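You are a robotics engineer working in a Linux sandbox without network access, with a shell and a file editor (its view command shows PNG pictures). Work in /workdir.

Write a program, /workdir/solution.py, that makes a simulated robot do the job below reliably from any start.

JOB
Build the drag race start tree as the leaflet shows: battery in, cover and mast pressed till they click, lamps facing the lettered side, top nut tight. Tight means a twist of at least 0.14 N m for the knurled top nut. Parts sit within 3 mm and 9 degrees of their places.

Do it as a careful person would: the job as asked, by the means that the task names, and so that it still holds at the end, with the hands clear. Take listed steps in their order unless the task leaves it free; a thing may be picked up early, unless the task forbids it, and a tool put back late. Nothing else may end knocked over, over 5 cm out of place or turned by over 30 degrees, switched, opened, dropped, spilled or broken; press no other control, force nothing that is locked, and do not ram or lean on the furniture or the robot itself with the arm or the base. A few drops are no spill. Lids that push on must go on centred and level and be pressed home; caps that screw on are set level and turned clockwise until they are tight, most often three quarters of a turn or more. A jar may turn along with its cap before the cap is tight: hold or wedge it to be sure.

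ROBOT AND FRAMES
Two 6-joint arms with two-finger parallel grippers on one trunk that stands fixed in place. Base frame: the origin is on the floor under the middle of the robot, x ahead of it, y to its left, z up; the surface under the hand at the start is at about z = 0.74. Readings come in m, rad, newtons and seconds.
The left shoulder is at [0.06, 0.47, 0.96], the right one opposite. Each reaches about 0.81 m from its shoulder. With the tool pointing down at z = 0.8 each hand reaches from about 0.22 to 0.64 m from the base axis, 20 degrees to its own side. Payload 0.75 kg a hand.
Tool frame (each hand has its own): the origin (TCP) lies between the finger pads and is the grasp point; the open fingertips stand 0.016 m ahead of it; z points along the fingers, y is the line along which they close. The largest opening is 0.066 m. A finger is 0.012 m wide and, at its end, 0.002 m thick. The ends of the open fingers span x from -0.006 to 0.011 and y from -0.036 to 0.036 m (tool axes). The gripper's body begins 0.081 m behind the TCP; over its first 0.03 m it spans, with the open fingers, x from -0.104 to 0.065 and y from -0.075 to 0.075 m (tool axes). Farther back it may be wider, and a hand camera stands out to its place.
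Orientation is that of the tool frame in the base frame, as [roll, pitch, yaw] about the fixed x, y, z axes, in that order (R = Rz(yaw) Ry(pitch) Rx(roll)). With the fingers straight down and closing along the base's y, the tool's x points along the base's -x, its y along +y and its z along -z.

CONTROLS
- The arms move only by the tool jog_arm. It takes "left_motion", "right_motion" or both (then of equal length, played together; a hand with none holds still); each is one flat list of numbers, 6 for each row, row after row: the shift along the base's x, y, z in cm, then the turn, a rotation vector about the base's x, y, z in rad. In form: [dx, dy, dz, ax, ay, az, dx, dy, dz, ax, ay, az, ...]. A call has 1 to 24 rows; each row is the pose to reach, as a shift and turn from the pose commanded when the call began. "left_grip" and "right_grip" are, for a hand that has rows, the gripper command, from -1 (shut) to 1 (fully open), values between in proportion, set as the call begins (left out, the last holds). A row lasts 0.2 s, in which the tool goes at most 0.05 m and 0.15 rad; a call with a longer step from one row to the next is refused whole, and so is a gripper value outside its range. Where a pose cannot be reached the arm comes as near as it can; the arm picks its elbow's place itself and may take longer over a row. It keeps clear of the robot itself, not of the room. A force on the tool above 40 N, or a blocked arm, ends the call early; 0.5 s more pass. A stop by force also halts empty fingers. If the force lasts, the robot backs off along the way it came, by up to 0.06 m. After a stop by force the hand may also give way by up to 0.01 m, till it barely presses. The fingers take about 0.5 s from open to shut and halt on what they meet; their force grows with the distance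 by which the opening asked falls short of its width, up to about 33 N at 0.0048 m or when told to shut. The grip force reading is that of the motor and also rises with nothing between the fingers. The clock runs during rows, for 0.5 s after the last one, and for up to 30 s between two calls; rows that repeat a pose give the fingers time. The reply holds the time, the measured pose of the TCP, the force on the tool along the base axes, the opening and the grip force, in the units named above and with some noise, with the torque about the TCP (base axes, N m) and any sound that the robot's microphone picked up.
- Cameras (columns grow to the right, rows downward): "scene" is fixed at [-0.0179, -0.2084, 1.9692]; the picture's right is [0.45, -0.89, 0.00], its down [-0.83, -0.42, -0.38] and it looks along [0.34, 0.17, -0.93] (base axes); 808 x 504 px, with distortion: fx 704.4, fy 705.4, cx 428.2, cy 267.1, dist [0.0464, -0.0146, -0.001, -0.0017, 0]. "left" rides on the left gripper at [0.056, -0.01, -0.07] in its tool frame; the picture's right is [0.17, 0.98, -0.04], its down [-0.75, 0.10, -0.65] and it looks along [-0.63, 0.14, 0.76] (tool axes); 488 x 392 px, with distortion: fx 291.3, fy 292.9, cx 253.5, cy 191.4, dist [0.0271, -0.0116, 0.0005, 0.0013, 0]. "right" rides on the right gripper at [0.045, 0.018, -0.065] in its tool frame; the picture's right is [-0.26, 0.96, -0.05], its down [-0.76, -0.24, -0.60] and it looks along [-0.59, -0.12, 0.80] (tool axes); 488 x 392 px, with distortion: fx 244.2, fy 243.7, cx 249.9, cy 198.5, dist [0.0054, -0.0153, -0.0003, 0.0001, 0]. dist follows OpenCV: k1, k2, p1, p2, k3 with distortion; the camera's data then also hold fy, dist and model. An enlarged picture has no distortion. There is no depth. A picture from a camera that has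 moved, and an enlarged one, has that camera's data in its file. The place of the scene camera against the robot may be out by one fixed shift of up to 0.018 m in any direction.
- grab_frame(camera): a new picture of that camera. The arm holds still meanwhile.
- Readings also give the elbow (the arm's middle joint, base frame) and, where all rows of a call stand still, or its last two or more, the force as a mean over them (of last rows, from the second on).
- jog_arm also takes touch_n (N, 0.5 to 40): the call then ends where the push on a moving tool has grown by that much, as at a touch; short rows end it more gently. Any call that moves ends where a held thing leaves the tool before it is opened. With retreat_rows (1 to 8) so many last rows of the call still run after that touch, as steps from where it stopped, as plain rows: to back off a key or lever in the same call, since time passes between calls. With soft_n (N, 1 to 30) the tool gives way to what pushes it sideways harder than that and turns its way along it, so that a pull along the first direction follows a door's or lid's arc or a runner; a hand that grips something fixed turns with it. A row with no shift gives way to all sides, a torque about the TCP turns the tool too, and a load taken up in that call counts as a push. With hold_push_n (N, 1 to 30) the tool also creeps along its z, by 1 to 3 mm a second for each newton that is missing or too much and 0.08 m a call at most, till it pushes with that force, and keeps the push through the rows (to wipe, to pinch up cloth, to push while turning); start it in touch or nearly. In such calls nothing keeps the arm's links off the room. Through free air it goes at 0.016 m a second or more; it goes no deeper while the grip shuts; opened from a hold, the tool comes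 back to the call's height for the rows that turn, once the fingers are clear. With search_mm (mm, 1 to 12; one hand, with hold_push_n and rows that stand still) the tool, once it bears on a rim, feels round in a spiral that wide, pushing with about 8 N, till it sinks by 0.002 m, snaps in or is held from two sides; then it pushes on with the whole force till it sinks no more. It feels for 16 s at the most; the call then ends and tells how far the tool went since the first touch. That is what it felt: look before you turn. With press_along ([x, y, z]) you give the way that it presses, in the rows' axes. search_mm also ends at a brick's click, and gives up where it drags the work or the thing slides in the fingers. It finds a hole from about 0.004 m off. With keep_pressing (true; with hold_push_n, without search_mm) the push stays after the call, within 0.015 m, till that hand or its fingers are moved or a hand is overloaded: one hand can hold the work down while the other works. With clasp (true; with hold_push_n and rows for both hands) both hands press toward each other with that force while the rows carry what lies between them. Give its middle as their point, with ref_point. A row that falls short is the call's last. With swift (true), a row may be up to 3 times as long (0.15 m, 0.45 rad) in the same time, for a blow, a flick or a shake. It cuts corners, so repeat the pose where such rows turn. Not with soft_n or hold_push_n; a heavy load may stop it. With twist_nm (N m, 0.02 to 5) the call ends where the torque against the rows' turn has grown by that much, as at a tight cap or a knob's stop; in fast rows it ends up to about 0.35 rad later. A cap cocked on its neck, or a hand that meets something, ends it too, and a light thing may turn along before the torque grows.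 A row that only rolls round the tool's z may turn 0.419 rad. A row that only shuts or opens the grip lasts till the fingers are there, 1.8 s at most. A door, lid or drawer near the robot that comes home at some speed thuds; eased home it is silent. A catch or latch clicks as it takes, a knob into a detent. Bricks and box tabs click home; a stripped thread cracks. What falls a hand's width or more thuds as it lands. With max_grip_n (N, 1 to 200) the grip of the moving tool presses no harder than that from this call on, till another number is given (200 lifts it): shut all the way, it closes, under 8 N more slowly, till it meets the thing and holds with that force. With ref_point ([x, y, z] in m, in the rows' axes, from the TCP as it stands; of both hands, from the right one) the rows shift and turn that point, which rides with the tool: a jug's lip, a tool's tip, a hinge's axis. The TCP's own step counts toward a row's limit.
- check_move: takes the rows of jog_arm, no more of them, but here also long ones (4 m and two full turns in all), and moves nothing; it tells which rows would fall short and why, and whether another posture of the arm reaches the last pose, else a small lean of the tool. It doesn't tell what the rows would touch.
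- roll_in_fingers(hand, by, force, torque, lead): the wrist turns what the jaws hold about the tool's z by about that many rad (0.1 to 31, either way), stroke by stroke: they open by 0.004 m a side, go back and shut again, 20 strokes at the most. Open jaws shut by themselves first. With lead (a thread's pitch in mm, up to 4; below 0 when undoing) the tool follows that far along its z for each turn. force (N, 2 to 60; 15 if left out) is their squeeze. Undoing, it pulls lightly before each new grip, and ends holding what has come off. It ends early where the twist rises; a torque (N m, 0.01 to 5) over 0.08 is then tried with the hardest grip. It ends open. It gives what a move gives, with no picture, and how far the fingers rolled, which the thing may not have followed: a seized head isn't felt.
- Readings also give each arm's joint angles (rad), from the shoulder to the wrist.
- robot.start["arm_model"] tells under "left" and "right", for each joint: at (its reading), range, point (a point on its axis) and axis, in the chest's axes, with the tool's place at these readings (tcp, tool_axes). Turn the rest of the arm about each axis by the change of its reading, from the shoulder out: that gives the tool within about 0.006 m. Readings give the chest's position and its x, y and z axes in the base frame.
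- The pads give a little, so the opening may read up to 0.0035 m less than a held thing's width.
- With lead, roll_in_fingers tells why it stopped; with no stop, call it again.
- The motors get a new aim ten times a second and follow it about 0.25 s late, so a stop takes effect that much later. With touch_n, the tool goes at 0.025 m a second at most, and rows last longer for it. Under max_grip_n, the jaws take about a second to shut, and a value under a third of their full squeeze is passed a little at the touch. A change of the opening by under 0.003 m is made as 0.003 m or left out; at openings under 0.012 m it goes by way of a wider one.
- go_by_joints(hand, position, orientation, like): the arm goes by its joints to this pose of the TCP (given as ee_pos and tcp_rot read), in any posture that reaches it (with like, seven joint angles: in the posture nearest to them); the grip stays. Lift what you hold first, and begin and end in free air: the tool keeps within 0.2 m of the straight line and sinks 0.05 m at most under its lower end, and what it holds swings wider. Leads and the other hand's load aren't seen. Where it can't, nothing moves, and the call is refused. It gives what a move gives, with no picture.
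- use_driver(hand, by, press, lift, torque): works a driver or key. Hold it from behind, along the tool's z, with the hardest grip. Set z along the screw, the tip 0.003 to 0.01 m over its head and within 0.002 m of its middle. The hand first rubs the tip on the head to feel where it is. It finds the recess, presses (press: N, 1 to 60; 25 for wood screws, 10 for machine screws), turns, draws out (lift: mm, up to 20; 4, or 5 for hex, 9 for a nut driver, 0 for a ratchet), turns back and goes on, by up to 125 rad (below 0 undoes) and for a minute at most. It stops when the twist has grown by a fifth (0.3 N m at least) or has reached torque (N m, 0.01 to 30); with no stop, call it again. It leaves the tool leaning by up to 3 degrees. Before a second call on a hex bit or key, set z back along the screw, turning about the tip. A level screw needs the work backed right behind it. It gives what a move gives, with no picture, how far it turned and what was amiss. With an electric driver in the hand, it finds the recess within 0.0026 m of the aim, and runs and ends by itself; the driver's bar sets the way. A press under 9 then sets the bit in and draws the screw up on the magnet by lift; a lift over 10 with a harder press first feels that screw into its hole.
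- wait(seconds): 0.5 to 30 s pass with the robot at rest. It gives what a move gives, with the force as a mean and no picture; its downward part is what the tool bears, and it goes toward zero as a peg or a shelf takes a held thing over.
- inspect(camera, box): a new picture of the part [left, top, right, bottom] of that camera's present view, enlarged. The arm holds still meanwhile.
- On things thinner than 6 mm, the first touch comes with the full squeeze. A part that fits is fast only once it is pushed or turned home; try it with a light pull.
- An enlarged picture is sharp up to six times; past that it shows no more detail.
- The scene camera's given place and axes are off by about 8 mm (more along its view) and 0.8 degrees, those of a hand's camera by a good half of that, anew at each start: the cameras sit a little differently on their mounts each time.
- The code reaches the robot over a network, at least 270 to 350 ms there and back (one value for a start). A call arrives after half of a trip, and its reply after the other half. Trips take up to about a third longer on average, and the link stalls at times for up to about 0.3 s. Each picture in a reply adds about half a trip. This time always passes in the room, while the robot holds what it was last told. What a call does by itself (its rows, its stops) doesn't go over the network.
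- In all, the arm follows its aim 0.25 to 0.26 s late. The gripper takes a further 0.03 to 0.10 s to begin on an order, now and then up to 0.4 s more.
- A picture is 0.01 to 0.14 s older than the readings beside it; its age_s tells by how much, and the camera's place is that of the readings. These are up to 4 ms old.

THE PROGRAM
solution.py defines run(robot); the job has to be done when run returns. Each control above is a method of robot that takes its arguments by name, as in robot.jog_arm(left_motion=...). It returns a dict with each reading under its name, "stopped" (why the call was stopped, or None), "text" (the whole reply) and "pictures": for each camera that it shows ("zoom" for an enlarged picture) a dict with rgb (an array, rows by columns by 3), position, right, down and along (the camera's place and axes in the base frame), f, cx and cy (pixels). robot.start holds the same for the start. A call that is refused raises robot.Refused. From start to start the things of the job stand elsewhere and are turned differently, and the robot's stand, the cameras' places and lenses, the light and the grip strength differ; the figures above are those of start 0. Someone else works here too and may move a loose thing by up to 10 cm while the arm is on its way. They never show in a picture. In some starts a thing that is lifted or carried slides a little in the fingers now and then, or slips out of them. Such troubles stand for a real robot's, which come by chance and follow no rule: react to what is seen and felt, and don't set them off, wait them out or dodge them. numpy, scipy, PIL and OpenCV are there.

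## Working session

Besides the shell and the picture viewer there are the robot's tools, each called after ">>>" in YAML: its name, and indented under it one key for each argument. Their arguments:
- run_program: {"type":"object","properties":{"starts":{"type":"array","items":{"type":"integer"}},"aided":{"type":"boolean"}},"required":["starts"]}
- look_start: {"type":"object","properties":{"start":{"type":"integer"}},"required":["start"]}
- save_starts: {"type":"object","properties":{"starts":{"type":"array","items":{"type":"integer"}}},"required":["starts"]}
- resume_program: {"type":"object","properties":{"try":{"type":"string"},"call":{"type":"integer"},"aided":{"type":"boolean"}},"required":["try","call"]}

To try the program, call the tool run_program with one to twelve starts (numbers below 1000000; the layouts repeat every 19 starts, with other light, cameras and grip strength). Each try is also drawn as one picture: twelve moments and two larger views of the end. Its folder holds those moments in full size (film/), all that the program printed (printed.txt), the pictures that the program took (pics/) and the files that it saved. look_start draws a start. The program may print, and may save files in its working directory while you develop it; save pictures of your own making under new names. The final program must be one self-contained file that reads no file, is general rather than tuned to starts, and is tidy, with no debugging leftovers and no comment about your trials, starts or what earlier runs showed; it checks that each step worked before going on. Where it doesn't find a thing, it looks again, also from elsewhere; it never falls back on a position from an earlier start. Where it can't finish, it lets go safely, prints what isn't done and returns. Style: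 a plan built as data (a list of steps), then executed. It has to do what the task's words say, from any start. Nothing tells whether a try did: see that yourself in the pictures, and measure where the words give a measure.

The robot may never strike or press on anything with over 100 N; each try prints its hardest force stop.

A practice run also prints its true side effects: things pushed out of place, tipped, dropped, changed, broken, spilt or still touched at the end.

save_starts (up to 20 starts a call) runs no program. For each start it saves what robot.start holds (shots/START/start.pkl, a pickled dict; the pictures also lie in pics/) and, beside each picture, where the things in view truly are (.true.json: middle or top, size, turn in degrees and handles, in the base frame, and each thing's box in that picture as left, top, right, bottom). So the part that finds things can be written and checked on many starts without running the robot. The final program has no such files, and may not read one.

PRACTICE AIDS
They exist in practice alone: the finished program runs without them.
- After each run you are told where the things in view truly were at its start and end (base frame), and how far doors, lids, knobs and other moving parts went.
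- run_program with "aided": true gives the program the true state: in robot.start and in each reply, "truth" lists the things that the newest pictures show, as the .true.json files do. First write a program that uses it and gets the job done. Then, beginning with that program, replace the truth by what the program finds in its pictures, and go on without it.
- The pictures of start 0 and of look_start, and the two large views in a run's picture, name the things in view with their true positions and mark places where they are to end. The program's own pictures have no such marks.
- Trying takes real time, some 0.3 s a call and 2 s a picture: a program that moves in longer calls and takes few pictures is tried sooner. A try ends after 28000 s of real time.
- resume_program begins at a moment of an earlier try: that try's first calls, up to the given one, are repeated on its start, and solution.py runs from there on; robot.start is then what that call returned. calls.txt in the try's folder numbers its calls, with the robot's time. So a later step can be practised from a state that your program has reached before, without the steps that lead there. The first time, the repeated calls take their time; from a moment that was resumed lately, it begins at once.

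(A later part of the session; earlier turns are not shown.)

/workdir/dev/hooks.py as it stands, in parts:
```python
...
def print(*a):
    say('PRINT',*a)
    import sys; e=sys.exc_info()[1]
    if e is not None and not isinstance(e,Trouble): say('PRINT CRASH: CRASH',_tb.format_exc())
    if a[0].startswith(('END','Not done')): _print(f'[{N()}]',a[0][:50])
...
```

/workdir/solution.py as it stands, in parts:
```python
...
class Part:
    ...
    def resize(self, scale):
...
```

>>> run_program:
  starts: [298,299,300,301,302,303,304,305,306,307,308,314]

```text
start 298: the program ran to its end; ended at 1636 s after 683 calls; force stops 0; side effects: none; picture: runs/050_start298/film.png
truly, at the start (base frame, m): start tree base middle [0.449, -0.066, 0.751], turned -114.0 degrees; block battery middle [0.364, -0.012, 0.742], turned -33.0 degrees; red lamp pod middle [0.275, -0.242, 0.743], turned -173.0 degrees; green lamp pod middle [0.482, 0.127, 0.743], turned 153.0 degrees; amber lamp pod middle [0.269, -0.122, 0.743], turned 75.0 degrees; amber lamp pod middle [0.43, -0.343, 0.743], turned 61.0 degrees; amber lamp pod middle [0.354, -0.244, 0.743], turned 91.0 degrees; white lamp pod middle [0.27, 0.024, 0.743], turned 107.0 degrees; battery cover middle [0.474, -0.205, 0.744], turned -103.0 degrees; square mast middle [0.43, -0.257, 0.813], turned -94.0 degrees; knurled top nut middle [0.395, 0.061, 0.743], turned -140.0 degrees; boxed car middle [0.409, -0.469, 0.745], turned 22.0 degrees; start tree leaflet middle [0.634, -0.099, 0.865], turned -94.0 degrees; flat teal box left side middle [0.381, -0.576, 0.733], turned to 0.0 degrees (shut 90.0, open 0.0); flat teal box left back ear middle [0.471, -0.582, 0.733], turned to 0.0 degrees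 (shut 90.0, open 0.0); flat teal box left lid wing middle [0.559, -0.597, 0.733], turned to 0.0 degrees (shut 90.0, open 0.0)
truly, at the end (base frame, m): start tree base middle [0.4, -0.123, 0.751], turned -114.0 degrees; block battery middle [0.385, -0.157, 0.76], turned -114.0 degrees; red lamp pod middle [0.409, -0.096, 0.779], turned -114.0 degrees; green lamp pod middle [0.409, -0.096, 0.798], turned -114.0 degrees; amber lamp pod middle [0.409, -0.096, 0.818], turned -114.0 degrees; amber lamp pod middle [0.409, -0.096, 0.858], turned -114.0 degrees; amber lamp pod middle [0.409, -0.096, 0.838], turned -114.0 degrees; white lamp pod middle [0.409, -0.096, 0.877], turned -114.0 degrees; battery cover middle [0.385, -0.158, 0.761], turned 66.0 degrees; knurled top nut middle [0.412, -0.098, 0.898], turned 35.0 degrees; flat teal box right front ear middle [0.276, -0.766, 0.733], turned to -0.0 degrees (shut 90.0, open 0.0); flat teal box inner wall middle [0.235, -0.665, 0.733], turned to 0.0 degrees (shut 90.0, open 0.0); flat teal box wall top middle [0.259, -0.667, 0.733], turned to -0.0 degrees (shut 90.0, open 0.0); flat teal box front wall middle [0.284, -0.669, 0.733], turned to -0.0 degrees (shut 90.0, open 0.0); flat teal box right side middle [0.368, -0.772, 0.733], turned to 0.0 degrees (shut 90.0, open 0.0); flat teal box left front ear middle [0.288, -0.571, 0.733], turned to -0.0 degrees (shut 90.0, open 0.0)
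truly, parts that move: flat teal box left side turns from 90 (shut) to 0 (open) degrees: 0 at the start, 0 to 0 on the way, 0 at the end; flat teal box left back ear turns from 90 (shut) to 0 (open) degrees: 0 at the start, 0 to 0 on the way, 0 at the end; flat teal box left lid wing turns from 90 (shut) to 0 (open) degrees: 0 at the start, 0 to 0 on the way, 0 at the end; flat teal box front wall turns from 90 (shut) to 0 (open) degrees: -0 at the start, -0 to -0 on the way, -0 at the end; flat teal box wall top turns from 90 (shut) to 0 (open) degrees: -0 at the start, -0 to -0 on the way, -0 at the end; flat teal box inner wall turns from 90 (shut) to 0 (open) degrees: 0 at the start, 0 to 0 on the way, 0 at the end; flat teal box right front ear turns from 90 (shut) to 0 (open) degrees: -0 at the start, -0 to -0 on the way, -0 at the end; flat teal box right side turns from 90 (shut) to 0 (open) degrees: 0 at the start, 0 to 0 on the way, 0 at the end

start 299: the program ran to its end; ended at 2185 s after 827 calls; force stops 0; side effects: none; picture: runs/050_start299/film.png
truly, at the start (base frame, m): start tree base middle [0.454, -0.115, 0.757], turned -97.0 degrees; block battery middle [0.318, -0.12, 0.747], turned 86.0 degrees; red lamp pod middle [0.443, 0.083, 0.749], turned 54.0 degrees; green lamp pod middle [0.467, 0.191, 0.749], turned -70.0 degrees; amber lamp pod middle [0.349, 0.11, 0.749], turned 47.0 degrees; amber lamp pod middle [0.549, 0.127, 0.749], turned -108.0 degrees; amber lamp pod middle [0.472, 0.024, 0.749], turned -39.0 degrees; white lamp pod middle [0.446, -0.286, 0.749], turned -148.0 degrees; battery cover middle [0.368, -0.018, 0.749], turned -135.0 degrees; square mast middle [0.442, -0.223, 0.82], turned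 -102.0 degrees; knurled top nut middle [0.326, -0.271, 0.748], turned 25.0 degrees; boxed car middle [0.295, -0.407, 0.779], turned -84.0 degrees; start tree leaflet middle [0.664, -0.061, 0.87], turned -102.0 degrees
truly, at the end (base frame, m): start tree base middle [0.401, -0.094, 0.757], turned -102.0 degrees; block battery middle [0.393, -0.131, 0.765], turned -102.0 degrees; red lamp pod middle [0.403, -0.065, 0.785], turned -102.0 degrees; green lamp pod middle [0.403, -0.065, 0.805], turned -102.0 degrees; amber lamp pod middle [0.403, -0.065, 0.866], turned -102.0 degrees; amber lamp pod middle [0.404, -0.065, 0.826], turned -102.0 degrees; amber lamp pod middle [0.403, -0.065, 0.846], turned -102.0 degrees; white lamp pod middle [0.403, -0.065, 0.886], turned -102.0 degrees; battery cover middle [0.393, -0.132, 0.767], turned 78.0 degrees; square mast middle [0.407, -0.066, 0.832], turned -102.0 degrees; knurled top nut middle [0.407, -0.066, 0.907], turned -122.0 degrees; flat teal box right front ear middle [0.212, -0.703, 0.738], turned to -0.0 degrees (shut 90.0, open 0.0); boxed car middle [0.27, -0.82, 0.75], turned -12.0 degrees; flat teal box inner wall middle [0.186, -0.597, 0.738], turned to 0.0 degrees (shut 90.0, open 0.0); flat teal box right side middle [0.302, -0.723, 0.738], turned to 0.0 degrees (shut 90.0, open 0.0); flat teal box wall top middle [0.21, -0.603, 0.738], turned to -0.0 degrees (shut 90.0, open 0.0)
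truly, parts that move: flat teal box left back ear turns from 90 (shut) to 0 (open) degrees: 0 at the start, 0 to 0 on the way, 0 at the end; flat teal box back wall turns from 90 (shut) to 0 (open) degrees: -0 at the start, -0 to -0 on the way, -0 at the end; flat teal box left side turns from 90 (shut) to 0 (open) degrees: 0 at the start, 0 to 0 on the way, 0 at the end; flat teal box left lid wing turns from 90 (shut) to 0 (open) degrees: 0 at the start, 0 to 0 on the way, 0 at the end; flat teal box right front ear turns from 90 (shut) to 0 (open) degrees: -0 at the start, -0 to -0 on the way, -0 at the end; flat teal box inner wall turns from 90 (shut) to 0 (open) degrees: 0 at the start, 0 to 0 on the way, 0 at the end; flat teal box right side turns from 90 (shut) to 0 (open) degrees: 0 at the start, 0 to 0 on the way, 0 at the end; flat teal box wall top turns from 90 (shut) to 0 (open) degrees: -0 at the start, -0 to -0 on the way, -0 at the end
bring the base within reach: the base is not to be seen where it was
lay the battery in its bay: the battery does not sit in its place

start 300: the program ran to its end; ended at 2038 s after 795 calls; force stops 0; side effects: none; picture: runs/050_start300/film.png
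truly, at the start (base frame, m): start tree base middle [0.538, -0.022, 0.763], turned -101.0 degrees; block battery middle [0.437, -0.103, 0.753], turned -156.0 degrees; red lamp pod middle [0.32, 0.033, 0.755], turned -92.0 degrees; green lamp pod middle [0.428, 0.163, 0.755], turned -170.0 degrees; amber lamp pod middle [0.507, 0.239, 0.755], turned -86.0 degrees; amber lamp pod middle [0.403, 0.075, 0.755], turned -159.0 degrees; amber lamp pod middle [0.459, -0.163, 0.755], turned 177.0 degrees; white lamp pod middle [0.398, 0.242, 0.755], turned -75.0 degrees; battery cover middle [0.485, -0.252, 0.756], turned -146.0 degrees; square mast middle [0.547, -0.154, 0.827], turned -80.0 degrees; knurled top nut middle [0.388, -0.243, 0.755], turned 0.0 degrees
truly, at the end (base frame, m): start tree base middle [0.396, -0.091, 0.763], turned -102.0 degrees; block battery middle [0.386, -0.128, 0.772], turned -102.0 degrees; red lamp pod middle [0.399, -0.062, 0.792], turned -100.0 degrees; green lamp pod middle [0.399, -0.061, 0.812], turned -102.0 degrees; amber lamp pod middle [0.399, -0.062, 0.832], turned -102.0 degrees; amber lamp pod middle [0.399, -0.061, 0.873], turned -102.0 degrees; amber lamp pod middle [0.399, -0.061, 0.853], turned -102.0 degrees; white lamp pod middle [0.399, -0.061, 0.893], turned -102.0 degrees; battery cover middle [0.388, -0.128, 0.774], turned -102.0 degrees; knurled top nut middle [0.402, -0.062, 0.914], turned -155.0 degrees
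truly, parts that move: flat teal box inner wall turns from 90 (shut) to 0 (open) degrees: 0 at the start, 0 to 0 on the way, 0 at the end; flat teal box wall top turns from 90 (shut) to 0 (open) degrees: -0 at the start, -0 to -0 on the way, -0 at the end; flat teal box front wall turns from 90 (shut) to 0 (open) degrees: -0 at the start, -0 to -0 on the way, -0 at the end; flat teal box left front ear turns from 90 (shut) to 0 (open) degrees: -0 at the start, -0 to -0 on the way, -0 at the end; flat teal box right front ear turns from 90 (shut) to 0 (open) degrees: -0 at the start, -0 to -0 on the way, -0 at the end; flat teal box left side turns from 90 (shut) to 0 (open) degrees: 0 at the start, 0 to 0 on the way, 0 at the end; flat teal box left back ear turns from 90 (shut) to 0 (open) degrees: 0 at the start, 0 to 0 on the way, 0 at the end; flat teal box left lid wing turns from 90 (shut) to 0 (open) degrees: 0 at the start, 0 to 0 on the way, 0 at the end
bring the base within reach: the base is not to be seen where it was

start 301: the program ran to its end; ended at 1531 s after 643 calls; force stops 0; side effects: none; picture: runs/050_start301/film.png
truly, at the start (base frame, m): start tree base middle [0.415, -0.2, 0.757], turned -6.0 degrees; block battery middle [0.322, -0.063, 0.747], turned 79.0 degrees; red lamp pod middle [0.27, -0.259, 0.749], turned 132.0 degrees; green lamp pod middle [0.309, 0.142, 0.749], turned -126.0 degrees; amber lamp pod middle [0.291, 0.043, 0.749], turned 128.0 degrees; amber lamp pod middle [0.431, -0.368, 0.749], turned 109.0 degrees; amber lamp pod middle [0.383, -0.059, 0.749], turned -88.0 degrees; white lamp pod middle [0.444, -0.064, 0.749], turned -37.0 degrees; battery cover middle [0.387, 0.039,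 0.75], turned 110.0 degrees; square mast middle [0.425, -0.28, 0.82], turned -97.0 degrees; knurled top nut middle [0.355, -0.263, 0.748], turned 46.0 degrees; start tree leaflet middle [0.631, -0.133, 0.87], turned -99.0 degrees; boxed car middle [0.353, -0.538, 0.78], turned -115.0 degrees
truly, at the end (base frame, m): start tree base middle [0.415, -0.2, 0.757], turned -6.0 degrees; block battery middle [0.452, -0.205, 0.765], turned -6.0 degrees; red lamp pod middle [0.386, -0.2, 0.785], turned -5.0 degrees; green lamp pod middle [0.386, -0.2, 0.805], turned -5.0 degrees; amber lamp pod middle [0.385, -0.2, 0.825], turned -7.0 degrees; amber lamp pod middle [0.386, -0.2, 0.866], turned -6.0 degrees; amber lamp pod middle [0.386, -0.2, 0.846], turned -6.0 degrees; white lamp pod middle [0.386, -0.2, 0.886], turned -6.0 degrees; battery cover middle [0.453, -0.204, 0.767], turned -6.0 degrees; knurled top nut middle [0.386, -0.197, 0.907], turned 18.0 degrees; flat teal box right front ear middle [0.24, -0.779, 0.739], turned to -0.0 degrees (shut 90.0, open 0.0); flat teal box inner wall middle [0.205, -0.676, 0.739], turned to 0.0 degrees (shut 90.0, open 0.0); flat teal box wall top middle [0.229, -0.679, 0.739], turned to -0.0 degrees (shut 90.0, open 0.0); flat teal box front wall middle [0.254, -0.682, 0.739], turned to -0.0 degrees (shut 90.0, open 0.0); boxed car middle [0.309, -0.891, 0.751], turned -7.0 degrees; flat teal box right side middle [0.332, -0.791, 0.739], turned to 0.0 degrees (shut 90.0, open 0.0)
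truly, parts that move: flat teal box left side turns from 90 (shut) to 0 (open) degrees: 0 at the start, 0 to 0 on the way, 0 at the end; flat teal box left front ear turns from 90 (shut) to 0 (open) degrees: -0 at the start, -0 to -0 on the way, -0 at the end; flat teal box front wall turns from 90 (shut) to 0 (open) degrees: -0 at the start, -0 to -0 on the way, -0 at the end; flat teal box inner wall turns from 90 (shut) to 0 (open) degrees: 0 at the start, 0 to 0 on the way, 0 at the end; flat teal box wall top turns from 90 (shut) to 0 (open) degrees: -0 at the start, -0 to -0 on the way, -0 at the end; flat teal box left back ear turns from 90 (shut) to 0 (open) degrees: 0 at the start, 0 to 0 on the way, 0 at the end; flat teal box left lid wing turns from 90 (shut) to 0 (open) degrees: 0 at the start, 0 to 0 on the way, 0 at the end; flat teal box back wall turns from 90 (shut) to 0 (open) degrees: -0 at the start, -0 to -0 on the way, -0 at the end
slide on lamp pod 1 (red): the red pod is not to be seen where it was

start 302: the program ran to its end; ended at 1916 s after 787 calls; force stops 0; side effects: none; picture: runs/050_start302/film.png
truly, at the start (base frame, m): start tree base middle [0.468, 0.02, 0.76], turned -116.0 degrees; block battery middle [0.384, 0.078, 0.749], turned -131.0 degrees; red lamp pod middle [0.353, 0.175, 0.751], turned -72.0 degrees; green lamp pod middle [0.284, -0.194, 0.751], turned -51.0 degrees; amber lamp pod middle [0.31, -0.032, 0.751], turned -100.0 degrees; amber lamp pod middle [0.401, -0.128, 0.751], turned -20.0 degrees; amber lamp pod middle [0.518, 0.169, 0.751], turned -100.0 degrees; white lamp pod middle [0.411, -0.076, 0.751], turned 166.0 degrees; battery cover middle [0.416, -0.291, 0.752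], turned 134.0 degrees; square mast middle [0.423, -0.205, 0.828], turned -102.0 degrees; knurled top nut middle [0.323, -0.14, 0.75], turned -89.0 degrees; start tree leaflet middle [0.648, -0.08, 0.871], turned -102.0 degrees; boxed car middle [0.33, -0.442, 0.758], turned -25.0 degrees; flat teal box left side middle [0.326, -0.514, 0.74], turned to 0.0 degrees (shut 90.0, open 0.0); flat teal box left front ear middle [0.235, -0.494, 0.74], turned to -0.0 degrees (shut 90.0, open 0.0); flat teal box left back ear middle [0.414, -0.533, 0.74], turned to 0.0 degrees (shut 90.0, open 0.0)
truly, at the end (base frame, m): start tree base middle [0.364, -0.099, 0.76], turned -116.0 degrees; block battery middle [0.346, -0.136, 0.768], turned -116.0 degrees; red lamp pod middle [0.374, -0.069, 0.79], turned -116.0 degrees; green lamp pod middle [0.374, -0.069, 0.812], turned -118.0 degrees; amber lamp pod middle [0.374, -0.069, 0.834], turned -116.0 degrees; amber lamp pod middle [0.374, -0.069, 0.878], turned -116.0 degrees; amber lamp pod middle [0.374, -0.069, 0.856], turned -116.0 degrees; white lamp pod middle [0.374, -0.069, 0.9], turned -116.0 degrees; battery cover middle [0.346, -0.136, 0.771], turned -116.0 degrees; square mast middle [0.378, -0.071, 0.841], turned -116.0 degrees; knurled top nut middle [0.378, -0.071, 0.922], turned -62.0 degrees; boxed car middle [0.206, -0.852, 0.752], turned -50.0 degrees; flat teal box right front ear middle [0.194, -0.686, 0.74], turned to -0.0 degrees (shut 90.0, open 0.0); flat teal box right side middle [0.285, -0.706, 0.74], turned to 0.0 degrees (shut 90.0, open 0.0); flat teal box inner wall middle [0.168, -0.58, 0.74], turned to 0.0 degrees (shut 90.0, open 0.0); flat teal box wall top middle [0.192, -0.585, 0.74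], turned to -0.0 degrees (shut 90.0, open 0.0)
truly, parts that move: flat teal box left side turns from 90 (shut) to 0 (open) degrees: 0 at the start, 0 to 0 on the way, 0 at the end; flat teal box left front ear turns from 90 (shut) to 0 (open) degrees: -0 at the start, -0 to -0 on the way, -0 at the end; flat teal box left back ear turns from 90 (shut) to 0 (open) degrees: 0 at the start, 0 to 0 on the way, 0 at the end; flat teal box back wall turns from 90 (shut) to 0 (open) degrees: -0 at the start, -0 to -0 on the way, -0 at the end; flat teal box lid turns from 90 (shut) to 0 (open) degrees: -0 at the start, -0 to -0 on the way, -0 at the end; flat teal box right side turns from 90 (shut) to 0 (open) degrees: 0 at the start, 0 to 0 on the way, 0 at the end; flat teal box right front ear turns from 90 (shut) to 0 (open) degrees: -0 at the start, -0 to -0 on the way, -0 at the end; flat teal box inner wall turns from 90 (shut) to 0 (open) degrees: 0 at the start, 0 to 0 on the way, 0 at the end
press the cover on till it clicks: the cover is not to be seen where it was

start 303: the program ran to its end; ended at 1743 s after 686 calls; force stops 0; side effects: none; picture: runs/050_start303/film.png
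truly, at the start (base frame, m): start tree base middle [0.469, -0.006, 0.755], turned 2.0 degrees; block battery middle [0.393, 0.171, 0.745], turned -153.0 degrees; red lamp pod middle [0.386, -0.091, 0.747], turned 29.0 degrees; green lamp pod middle [0.455, 0.123, 0.747], turned -68.0 degrees; amber lamp pod middle [0.5, 0.277, 0.747], turned -107.0 degrees; amber lamp pod middle [0.328, -0.231, 0.746], turned 159.0 degrees; amber lamp pod middle [0.511, 0.078, 0.747], turned 63.0 degrees; white lamp pod middle [0.353, 0.252, 0.747], turned 132.0 degrees; battery cover middle [0.343, 0.076, 0.748], turned -155.0 degrees; square mast middle [0.485, -0.127, 0.818], turned -95.0 degrees; knurled top nut middle [0.341, 0.139, 0.746], turned 23.0 degrees; start tree leaflet middle [0.683, 0.018, 0.868], turned -94.0 degrees; boxed car middle [0.403, -0.359, 0.749], turned -33.0 degrees
truly, at the end (base frame, m): start tree base middle [0.366, -0.032, 0.755], turned 2.0 degrees; block battery middle [0.405, -0.031, 0.763], turned 2.0 degrees; red lamp pod middle [0.338, -0.037, 0.783], turned 2.0 degrees; green lamp pod middle [0.338, -0.037, 0.803], turned 2.0 degrees; amber lamp pod middle [0.337, -0.037, 0.844], turned 2.0 degrees; amber lamp pod middle [0.338, -0.037, 0.824], turned 2.0 degrees; amber lamp pod middle [0.338, -0.037, 0.864], turned 2.0 degrees; white lamp pod middle [0.337, -0.037, 0.884], turned 2.0 degrees; battery cover middle [0.405, -0.031, 0.765], turned -178.0 degrees; knurled top nut middle [0.338, -0.034, 0.905], turned -166.0 degrees; flat teal box right front ear middle [0.317, -0.632, 0.737], turned to -0.0 degrees (shut 90.0, open 0.0); boxed car middle [0.39, -0.741, 0.749], turned -5.0 degrees; flat teal box inner wall middle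 [0.278, -0.53, 0.737], turned to 0.0 degrees (shut 90.0, open 0.0); flat teal box wall top middle [0.303, -0.532, 0.737], turned to -0.0 degrees (shut 90.0, open 0.0); flat teal box front wall middle [0.327, -0.535, 0.737], turned to -0.0 degrees (shut 90.0, open 0.0); flat teal box right side middle [0.409, -0.641, 0.737], turned to 0.0 degrees (shut 90.0, open 0.0)
truly, parts that move: flat teal box right side turns from 90 (shut) to 0 (open) degrees: 0 at the start, 0 to 0 on the way, 0 at the end; flat teal box back wall turns from 90 (shut) to 0 (open) degrees: -0 at the start, -0 to -0 on the way, -0 at the end; flat teal box right back ear turns from 90 (shut) to 0 (open) degrees: 0 at the start, 0 to 0 on the way, 0 at the end; flat teal box front wall turns from 90 (shut) to 0 (open) degrees: -0 at the start, -0 to -0 on the way, -0 at the end; flat teal box right front ear turns from 90 (shut) to 0 (open) degrees: -0 at the start, -0 to -0 on the way, -0 at the end; flat teal box inner wall turns from 90 (shut) to 0 (open) degrees: 0 at the start, 0 to 0 on the way, 0 at the end; flat teal box wall top turns from 90 (shut) to 0 (open) degrees: -0 at the start, -0 to -0 on the way, -0 at the end; flat teal box left side turns from 90 (shut) to 0 (open) degrees: 0 at the start, 0 to 0 on the way, 0 at the end
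bring the base within reach: the base is not to be seen where it was

start 304: the program ran to its end; ended at 1989 s after 795 calls; force stops 0; side effects: none; picture: runs/050_start304/film.png
truly, at the start (base frame, m): start tree base middle [0.399, -0.147, 0.759], turned -115.0 degrees; block battery middle [0.599, -0.163, 0.749], turned 127.0 degrees; red lamp pod middle [0.473, 0.19, 0.751], turned 99.0 degrees; green lamp pod middle [0.505, 0.067, 0.751], turned 78.0 degrees; amber lamp pod middle [0.302, 0.135, 0.751], turned -14.0 degrees; amber lamp pod middle [0.342, -0.023, 0.751], turned 98.0 degrees; amber lamp pod middle [0.535, 0.135, 0.751], turned 122.0 degrees; white lamp pod middle [0.431, 0.287, 0.751], turned 139.0 degrees; battery cover middle [0.415, 0.036, 0.752], turned 84.0 degrees; square mast middle [0.528, -0.111, 0.825], turned -78.0 degrees; knurled top nut middle [0.529, -0.028, 0.75], turned -66.0 degrees; start tree leaflet middle [0.682, 0.096, 0.871], turned -78.0 degrees
truly, at the end (base frame, m): start tree base middle [0.4, -0.147, 0.759], turned -115.0 degrees; red lamp pod middle [0.41, -0.119, 0.789], turned -115.0 degrees; green lamp pod middle [0.409, -0.118, 0.81], turned -115.0 degrees; amber lamp pod middle [0.409, -0.119, 0.831], turned -115.0 degrees; amber lamp pod middle [0.409, -0.118, 0.852], turned -115.0 degrees; amber lamp pod middle [0.409, -0.118, 0.873], turned -115.0 degrees; white lamp pod middle [0.409, -0.118, 0.894], turned -115.0 degrees; battery cover middle [0.383, -0.184, 0.77], turned -115.0 degrees; knurled top nut middle [0.413, -0.12, 0.916], turned -23.0 degrees
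truly, parts that move: flat teal box inner wall turns from 90 (shut) to 0 (open) degrees: 0 at the start, 0 to 0 on the way, 0 at the end; flat teal box wall top turns from 90 (shut) to 0 (open) degrees: -0 at the start, -0 to -0 on the way, -0 at the end; flat teal box front wall turns from 90 (shut) to 0 (open) degrees: -0 at the start, -0 to -0 on the way, -0 at the end; flat teal box right front ear turns from 90 (shut) to 0 (open) degrees: -0 at the start, -0 to -0 on the way, -0 at the end; flat teal box left front ear turns from 90 (shut) to 0 (open) degrees: -0 at the start, -0 to -0 on the way, -0 at the end; flat teal box left side turns from 90 (shut) to 0 (open) degrees: 0 at the start, 0 to 0 on the way, 0 at the end; flat teal box left back ear turns from 90 (shut) to 0 (open) degrees: 0 at the start, 0 to 0 on the way, 0 at the end; flat teal box left lid wing turns from 90 (shut) to 0 (open) degrees: 0 at the start, 0 to 0 on the way, 0 at the end

start 305: the program ran to its end; ended at 1237 s after 542 calls; force stops 0; side effects: none; picture: runs/050_start305/film.png
truly, at the start (base frame, m): start tree base middle [0.464, -0.212, 0.768], turned 68.0 degrees; block battery middle [0.264, -0.178, 0.758], turned 173.0 degrees; red lamp pod middle [0.488, -0.027, 0.759], turned -131.0 degrees; green lamp pod middle [0.364, -0.122, 0.759], turned 171.0 degrees; amber lamp pod middle [0.426, 0.048, 0.759], turned -131.0 degrees; amber lamp pod middle [0.307, 0.054, 0.759], turned -141.0 degrees; amber lamp pod middle [0.3, -0.055, 0.759], turned -66.0 degrees; white lamp pod middle [0.353, -0.307, 0.759], turned -1.0 degrees; battery cover middle [0.348, -0.202, 0.76], turned -29.0 degrees; square mast middle [0.429, -0.354, 0.833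], turned -100.0 degrees; knurled top nut middle [0.364, -0.024, 0.759], turned 11.0 degrees; boxed car middle [0.328, -0.501, 0.762], turned -68.0 degrees; start tree leaflet middle [0.636, -0.24, 0.88], turned -99.0 degrees; flat teal box left side middle [0.346, -0.666, 0.749], turned to 0.0 degrees (shut 90.0, open 0.0); flat teal box left front ear middle [0.255, -0.651, 0.749], turned to -0.0 degrees (shut 90.0, open 0.0); flat teal box left back ear middle [0.435, -0.682, 0.749], turned to 0.0 degrees (shut 90.0, open 0.0)
truly, at the end (base frame, m): start tree base middle [0.464, -0.212, 0.768], turned 67.0 degrees; red lamp pod middle [0.456, -0.241, 0.797], turned 67.0 degrees; green lamp pod middle [0.455, -0.24, 0.818], turned 68.0 degrees; amber lamp pod middle [0.455, -0.24, 0.86], turned 67.0 degrees; amber lamp pod middle [0.455, -0.24, 0.839], turned 67.0 degrees; amber lamp pod middle [0.455, -0.24, 0.881], turned 67.0 degrees; white lamp pod middle [0.455, -0.24, 0.902], turned 67.0 degrees; battery cover middle [0.479, -0.175, 0.778], turned -113.0 degrees; knurled top nut middle [0.452, -0.239, 0.923], turned -31.0 degrees; flat teal box inner wall middle [0.191, -0.739, 0.749], turned to 0.0 degrees (shut 90.0, open 0.0); flat teal box wall top middle [0.216, -0.744, 0.749], turned to -0.0 degrees (shut 90.0, open 0.0); flat teal box front wall middle [0.24, -0.748, 0.749], turned to -0.0 degrees (shut 90.0, open 0.0); flat teal box right front ear middle [0.222, -0.844, 0.749], turned to -0.0 degrees (shut 90.0, open 0.0); flat teal box left front ear middle [0.255, -0.651, 0.749], turned to -0.0 degrees (shut 90.0, open 0.0); flat teal box middle [0.33, -0.763, 0.749], turned -100.0 degrees; flat teal box right side middle [0.313, -0.86, 0.749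], turned to 0.0 degrees (shut 90.0, open 0.0)
truly, parts that move: flat teal box left side turns from 90 (shut) to 0 (open) degrees: 0 at the start, 0 to 0 on the way, 0 at the end; flat teal box left front ear turns from 90 (shut) to 0 (open) degrees: -0 at the start, -0 to -0 on the way, -0 at the end; flat teal box left back ear turns from 90 (shut) to 0 (open) degrees: 0 at the start, 0 to 0 on the way, 0 at the end; flat teal box front wall turns from 90 (shut) to 0 (open) degrees: -0 at the start, -0 to -0 on the way, -0 at the end; flat teal box back wall turns from 90 (shut) to 0 (open) degrees: -0 at the start, -0 to -0 on the way, -0 at the end; flat teal box left lid wing turns from 90 (shut) to 0 (open) degrees: 0 at the start, 0 to 0 on the way, 0 at the end; flat teal box inner wall turns from 90 (shut) to 0 (open) degrees: 0 at the start, 0 to 0 on the way, 0 at the end; flat teal box wall top turns from 90 (shut) to 0 (open) degrees: -0 at the start, -0 to -0 on the way, -0 at the end

start 306: the program ran to its end; ended at 1988 s after 754 calls; force stops 0; side effects: none; picture: runs/050_start306/film.png
truly, at the start (base frame, m): start tree base middle [0.496, -0.014, 0.766], turned -106.0 degrees; block battery middle [0.442, 0.161, 0.757], turned 45.0 degrees; red lamp pod middle [0.509, 0.097, 0.758], turned -93.0 degrees; green lamp pod middle [0.462, 0.216, 0.758], turned -43.0 degrees; amber lamp pod middle [0.353, 0.047, 0.758], turned 79.0 degrees; amber lamp pod middle [0.327, -0.049, 0.758], turned 54.0 degrees; amber lamp pod middle [0.275, -0.232, 0.758], turned 152.0 degrees; white lamp pod middle [0.438, 0.087, 0.758], turned 175.0 degrees; battery cover middle [0.411, 0.008, 0.759], turned 43.0 degrees;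 square mast middle [0.442, -0.176, 0.827], turned -101.0 degrees; knurled top nut middle [0.355, 0.173, 0.758], turned 115.0 degrees; boxed car middle [0.372, -0.364, 0.794], turned 72.0 degrees; start tree leaflet middle [0.66, -0.025, 0.88], turned -101.0 degrees; flat teal box left front ear middle [0.263, -0.471, 0.749], turned to -0.0 degrees (shut 90.0, open 0.0); flat teal box left side middle [0.354, -0.487, 0.749], turned to 0.0 degrees (shut 90.0, open 0.0)
truly, at the end (base frame, m): start tree base middle [0.31, -0.041, 0.766], turned -105.0 degrees; block battery middle [0.299, -0.076, 0.775], turned -105.0 degrees; red lamp pod middle [0.314, -0.014, 0.793], turned -104.0 degrees; green lamp pod middle [0.314, -0.013, 0.813], turned -107.0 degrees; amber lamp pod middle [0.314, -0.013, 0.871], turned -104.0 degrees; amber lamp pod middle [0.314, -0.013, 0.852], turned -105.0 degrees; amber lamp pod middle [0.314, -0.013, 0.832], turned -105.0 degrees; white lamp pod middle [0.314, -0.014, 0.89], turned -105.0 degrees; battery cover middle [0.301, -0.077, 0.776], turned -105.0 degrees; knurled top nut middle [0.317, -0.014, 0.91], turned -64.0 degrees; flat teal box right front ear middle [0.227, -0.663, 0.749], turned to -0.0 degrees (shut 90.0, open 0.0); boxed car middle [0.29, -0.779, 0.76], turned -11.0 degrees; flat teal box right side middle [0.318, -0.68, 0.749], turned to 0.0 degrees (shut 90.0, open 0.0); flat teal box inner wall middle [0.199, -0.558, 0.749], turned to 0.0 degrees (shut 90.0, open 0.0); flat teal box wall top middle [0.223, -0.563, 0.749], turned to -0.0 degrees (shut 90.0, open 0.0); flat teal box front wall middle [0.247, -0.567, 0.749], turned to -0.0 degrees (shut 90.0, open 0.0)
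truly, parts that move: flat teal box left front ear turns from 90 (shut) to 0 (open) degrees: -0 at the start, -0 to -0 on the way, -0 at the end; flat teal box left side turns from 90 (shut) to 0 (open) degrees: 0 at the start, 0 to 0 on the way, 0 at the end; flat teal box back wall turns from 90 (shut) to 0 (open) degrees: -0 at the start, -0 to -0 on the way, -0 at the end; flat teal box left back ear turns from 90 (shut) to 0 (open) degrees: 0 at the start, 0 to 0 on the way, 0 at the end; flat teal box lid turns from 90 (shut) to 0 (open) degrees: -0 at the start, -0 to -0 on the way, -0 at the end; flat teal box right front ear turns from 90 (shut) to 0 (open) degrees: -0 at the start, -0 to -0 on the way, -0 at the end; flat teal box right side turns from 90 (shut) to 0 (open) degrees: 0 at the start, 0 to 0 on the way, 0 at the end; flat teal box inner wall turns from 90 (shut) to 0 (open) degrees: 0 at the start, 0 to 0 on the way, 0 at the end
slide on lamp pod 4 (amber): the amber pod is not to be seen where it was
slide on lamp pod 4 (amber): the amber pod lies otherwise than it seemed
screw the top nut tight: the nut is not to be seen where it was

start 307: the program ran to its end; ended at 2100 s after 829 calls; force stops 0; side effects: none; picture: runs/050_start307/film.png
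truly, at the start (base frame, m): start tree base middle [0.493, -0.038, 0.752], turned -77.0 degrees; block battery middle [0.485, 0.113, 0.742], turned -179.0 degrees; red lamp pod middle [0.327, -0.017, 0.743], turned -13.0 degrees; green lamp pod middle [0.318, 0.068, 0.743], turned -87.0 degrees; amber lamp pod middle [0.502, 0.188, 0.743], turned -40.0 degrees; amber lamp pod middle [0.401, 0.145, 0.743], turned -148.0 degrees; amber lamp pod middle [0.426, 0.071, 0.743], turned -79.0 degrees; white lamp pod middle [0.38, -0.205, 0.743], turned -105.0 degrees; battery cover middle [0.368, -0.095, 0.744], turned -128.0 degrees; square mast middle [0.526, -0.211, 0.817], turned -87.0 degrees; knurled top nut middle [0.402, 0.012, 0.743], turned 24.0 degrees; boxed car middle [0.555, -0.414, 0.772], turned 69.0 degrees; start tree leaflet middle [0.71, -0.03, 0.864], turned -87.0 degrees
truly, at the end (base frame, m): start tree base middle [0.409, -0.119, 0.752], turned -78.0 degrees; block battery middle [0.415, -0.159, 0.761], turned -78.0 degrees; red lamp pod middle [0.399, -0.091, 0.781], turned -79.0 degrees; green lamp pod middle [0.399, -0.091, 0.802], turned -77.0 degrees; amber lamp pod middle [0.399, -0.091, 0.823], turned -77.0 degrees; amber lamp pod middle [0.398, -0.091, 0.865], turned -77.0 degrees; amber lamp pod middle [0.398, -0.091, 0.844], turned -77.0 degrees; white lamp pod middle [0.399, -0.091, 0.886], turned -77.0 degrees; battery cover middle [0.417, -0.158, 0.763], turned 102.0 degrees; knurled top nut middle [0.402, -0.09, 0.907], turned -88.0 degrees; flat teal box inner wall middle [0.38, -0.64, 0.733], turned to 0.0 degrees (shut 90.0, open 0.0); flat teal box right front ear middle [0.433, -0.735, 0.733], turned to -0.0 degrees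 (shut 90.0, open 0.0); flat teal box wall top middle [0.404, -0.638, 0.733], turned to -0.0 degrees (shut 90.0, open 0.0)
truly, parts that move: flat teal box wall top turns from 90 (shut) to 0 (open) degrees: -0 at the start, -0 to -0 on the way, -0 at the end; flat teal box front wall turns from 90 (shut) to 0 (open) degrees: -0 at the start, -0 to -0 on the way, -0 at the end; flat teal box inner wall turns from 90 (shut) to 0 (open) degrees: 0 at the start, 0 to 0 on the way, 0 at the end; flat teal box left front ear turns from 90 (shut) to 0 (open) degrees: -0 at the start, -0 to -0 on the way, -0 at the end; flat teal box right front ear turns from 90 (shut) to 0 (open) degrees: -0 at the start, -0 to -0 on the way, -0 at the end; flat teal box left side turns from 90 (shut) to 0 (open) degrees: 0 at the start, 0 to 0 on the way, 0 at the end; flat teal box left back ear turns from 90 (shut) to 0 (open) degrees: 0 at the start, 0 to 0 on the way, 0 at the end; flat teal box left lid wing turns from 90 (shut) to 0 (open) degrees: 0 at the start, 0 to 0 on the way, 0 at the end

start 308: the program ran to its end; ended at 1754 s after 724 calls; force stops 0; side effects: none; picture: runs/050_start308/film.png
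truly, at the start (base frame, m): start tree base middle [0.488, 0.194, 0.768], turned -83.0 degrees; block battery middle [0.336, -0.008, 0.758], turned -177.0 degrees; red lamp pod middle [0.403, -0.021, 0.76], turned 137.0 degrees; green lamp pod middle [0.287, 0.25, 0.76], turned -120.0 degrees; amber lamp pod middle [0.431, 0.044, 0.76], turned 153.0 degrees; amber lamp pod middle [0.452, 0.308, 0.76], turned 59.0 degrees; amber lamp pod middle [0.346, 0.091, 0.76], turned -51.0 degrees; white lamp pod middle [0.522, 0.04, 0.76], turned 96.0 degrees; battery cover middle [0.389, -0.15, 0.761], turned 149.0 degrees; square mast middle [0.473, -0.087, 0.836], turned -90.0 degrees; knurled top nut middle [0.486, -0.014, 0.759], turned -66.0 degrees; start tree leaflet middle [0.666, 0.084, 0.88], turned -90.0 degrees; boxed car middle [0.462, -0.284, 0.767], turned 26.0 degrees
truly, at the end (base frame, m): start tree base middle [0.486, 0.196, 0.768], turned -84.0 degrees; red lamp pod middle [0.478, 0.227, 0.799], turned -83.0 degrees; green lamp pod middle [0.479, 0.227, 0.821], turned -83.0 degrees; amber lamp pod middle [0.479, 0.227, 0.886], turned -84.0 degrees; amber lamp pod middle [0.478, 0.227, 0.864], turned -84.0 degrees; amber lamp pod middle [0.479, 0.227, 0.843], turned -84.0 degrees; white lamp pod middle [0.479, 0.227, 0.908], turned -84.0 degrees; battery cover middle [0.49, 0.155, 0.779], turned -84.0 degrees; knurled top nut middle [0.482, 0.227, 0.93], turned -40.0 degrees; flat teal box right front ear middle [0.355, -0.606, 0.749], turned to -0.0 degrees (shut 90.0, open 0.0); flat teal box inner wall middle [0.307, -0.509, 0.749], turned to 0.0 degrees (shut 90.0, open 0.0); boxed car middle [0.458, -0.758, 0.761], turned -10.0 degrees
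truly, parts that move: flat teal box right side turns from 90 (shut) to 0 (open) degrees: 0 at the start, 0 to 0 on the way, 0 at the end; flat teal box right front ear turns from 90 (shut) to 0 (open) degrees: -0 at the start, -0 to -0 on the way, -0 at the end; flat teal box front wall turns from 90 (shut) to 0 (open) degrees: -0 at the start, -0 to -0 on the way, -0 at the end; flat teal box wall top turns from 90 (shut) to 0 (open) degrees: -0 at the start, -0 to -0 on the way, -0 at the end; flat teal box inner wall turns from 90 (shut) to 0 (open) degrees: 0 at the start, 0 to 0 on the way, 0 at the end; flat teal box left front ear turns from 90 (shut) to 0 (open) degrees: -0 at the start, -0 to -0 on the way, -0 at the end; flat teal box left side turns from 90 (shut) to 0 (open) degrees: 0 at the start, 0 to 0 on the way, 0 at the end; flat teal box left lid wing turns from 90 (shut) to 0 (open) degrees: 0 at the start, 0 to 0 on the way, 0 at the end
lay the battery in its bay: the battery does not sit in its place

start 314: the program ran to its end; ended at 2104 s after 840 calls; force stops 0; side effects: none; picture: runs/050_start314/film.png
truly, at the start (base frame, m): start tree base middle [0.5, 0.0, 0.764], turned 6.0 degrees; block battery middle [0.455, 0.189, 0.753], turned -50.0 degrees; red lamp pod middle [0.534, 0.152, 0.755], turned 87.0 degrees; green lamp pod middle [0.568, -0.117, 0.755], turned -51.0 degrees; amber lamp pod middle [0.348, 0.1, 0.755], turned -87.0 degrees; amber lamp pod middle [0.4, -0.172, 0.755], turned 108.0 degrees; amber lamp pod middle [0.373, 0.19, 0.755], turned -166.0 degrees; white lamp pod middle [0.468, -0.111, 0.755], turned 17.0 degrees; battery cover middle [0.375, -0.084, 0.756], turned -90.0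 degrees; square mast middle [0.56, -0.207, 0.832], turned -88.0 degrees; knurled top nut middle [0.431, -0.296, 0.755], turned -101.0 degrees
truly, at the end (base frame, m): start tree base middle [0.429, -0.148, 0.764], turned 6.0 degrees; block battery middle [0.47, -0.144, 0.773], turned 6.0 degrees; red lamp pod middle [0.399, -0.155, 0.794], turned 4.0 degrees; green lamp pod middle [0.398, -0.155, 0.816], turned 5.0 degrees; amber lamp pod middle [0.398, -0.155, 0.838], turned 4.0 degrees; amber lamp pod middle [0.398, -0.156, 0.881], turned 6.0 degrees; amber lamp pod middle [0.398, -0.156, 0.86], turned 6.0 degrees; white lamp pod middle [0.398, -0.156, 0.903], turned 6.0 degrees; battery cover middle [0.47, -0.144, 0.775], turned 6.0 degrees; knurled top nut middle [0.398, -0.152, 0.925], turned -69.0 degrees; flat teal box inner wall middle [0.408, -0.634, 0.744], turned to 0.0 degrees (shut 90.0, open 0.0)
truly, parts that move: flat teal box left front ear turns from 90 (shut) to 0 (open) degrees: -0 at the start, -0 to -0 on the way, -0 at the end; flat teal box inner wall turns from 90 (shut) to 0 (open) degrees: 0 at the start, 0 to 0 on the way, 0 at the end; flat teal box wall top turns from 90 (shut) to 0 (open) degrees: -0 at the start, -0 to -0 on the way, -0 at the end; flat teal box front wall turns from 90 (shut) to 0 (open) degrees: -0 at the start, -0 to -0 on the way, -0 at the end; flat teal box left side turns from 90 (shut) to 0 (open) degrees: 0 at the start, 0 to 0 on the way, 0 at the end; flat teal box left back ear turns from 90 (shut) to 0 (open) degrees: 0 at the start, 0 to 0 on the way, 0 at the end; flat teal box left lid wing turns from 90 (shut) to 0 (open) degrees: 0 at the start, 0 to 0 on the way, 0 at the end; flat teal box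 right side turns from 90 (shut) to 0 (open) degrees: 0 at the start, 0 to 0 on the way, 0 at the end
```

View /workdir/runs/050_start299/film.png

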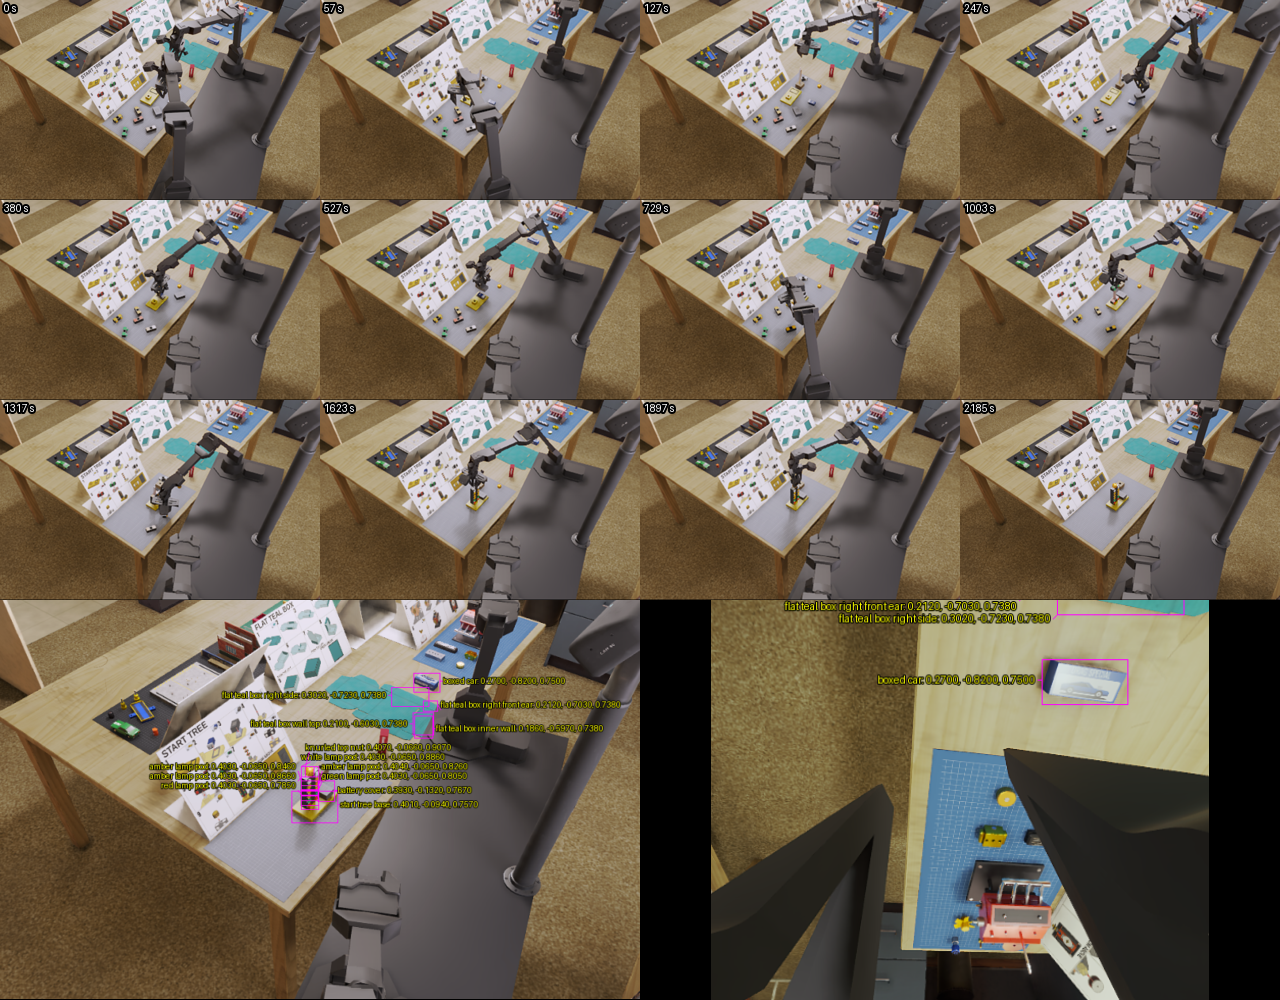

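```bash
cd /workdir; md5sum solution.py runs/050_start314/solution.py; grep -n "open(\|pickle\|truth\|imwrite\|import" solution.py; head -12 solution.py; grep -c "Not done" runs/050_*/printed.txt; python3 - <<'E'
import cv2,glob,numpy as np
ims=[]
for d in sorted(glob.glob('/workdir/runs/050_start*')):
    f=sorted(glob.glob(d+'/film/*'))
    if not ims: print([x.split('/')[-1] for x in f])
    im=cv2.imread(d+'/film.png')[600:1000,:640].copy()
    cv2.putText(im,d[-3:],(5,25),0,0.8,(255,255,255),2); ims.append(cv2.resize(im,(560,350),interpolation=cv2.INTER_AREA))
cv2.imwrite('/workdir/tmp/ends050.png',np.vstack([np.hstack(ims[i:i+3]) for i in range(0,12,3)]))
E
```

```text
e90cbb9c6a02dd62ef9214802ee319ca  solution.py
e90cbb9c6a02dd62ef9214802ee319ca  runs/050_start314/solution.py
8:from copy import copy
9:from dataclasses import dataclass
10:from functools import lru_cache
11:from itertools import product
12:from typing import Callable
14:import cv2
15:import numpy as np
16:from numpy.lib.stride_tricks import sliding_window_view
17:from scipy.optimize import linear_sum_assignment
18:from scipy.spatial import ConvexHull
19:from scipy.spatial.transform import Rotation
"""Builds the drag race start tree: battery, cover, mast, six lamp pods and the top nut.

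The grid on the mat gives every camera's true pose, and so calibrates the arms. Parts are found, on the mat and in
the fingers, by fitting edge models to the pictures. The plan is the list of steps at the end of this file; each step
checks its own result and is begun anew after a mishap.
"""

from copy import copy
from dataclasses import dataclass
from functools import lru_cache
from itertools import product
from typing import Callable
runs/050_start298/printed.txt:0
runs/050_start299/printed.txt:0
runs/050_start300/printed.txt:0
runs/050_start301/printed.txt:0
runs/050_start302/printed.txt:0
runs/050_start303/printed.txt:0
runs/050_start304/printed.txt:0
runs/050_start305/printed.txt:0
runs/050_start306/printed.txt:0
runs/050_start307/printed.txt:0
runs/050_start308/printed.txt:0
runs/050_start314/printed.txt:0
['00_0s.png', '01_58s.png', '02_102s.png', '03_203s.png', '04_289s.png', '05_402s.png', '06_559s.png', '07_767s.png', '08_1002s.png', '09_1234s.png', '10_1446s.png', '11_1636s.png']
```

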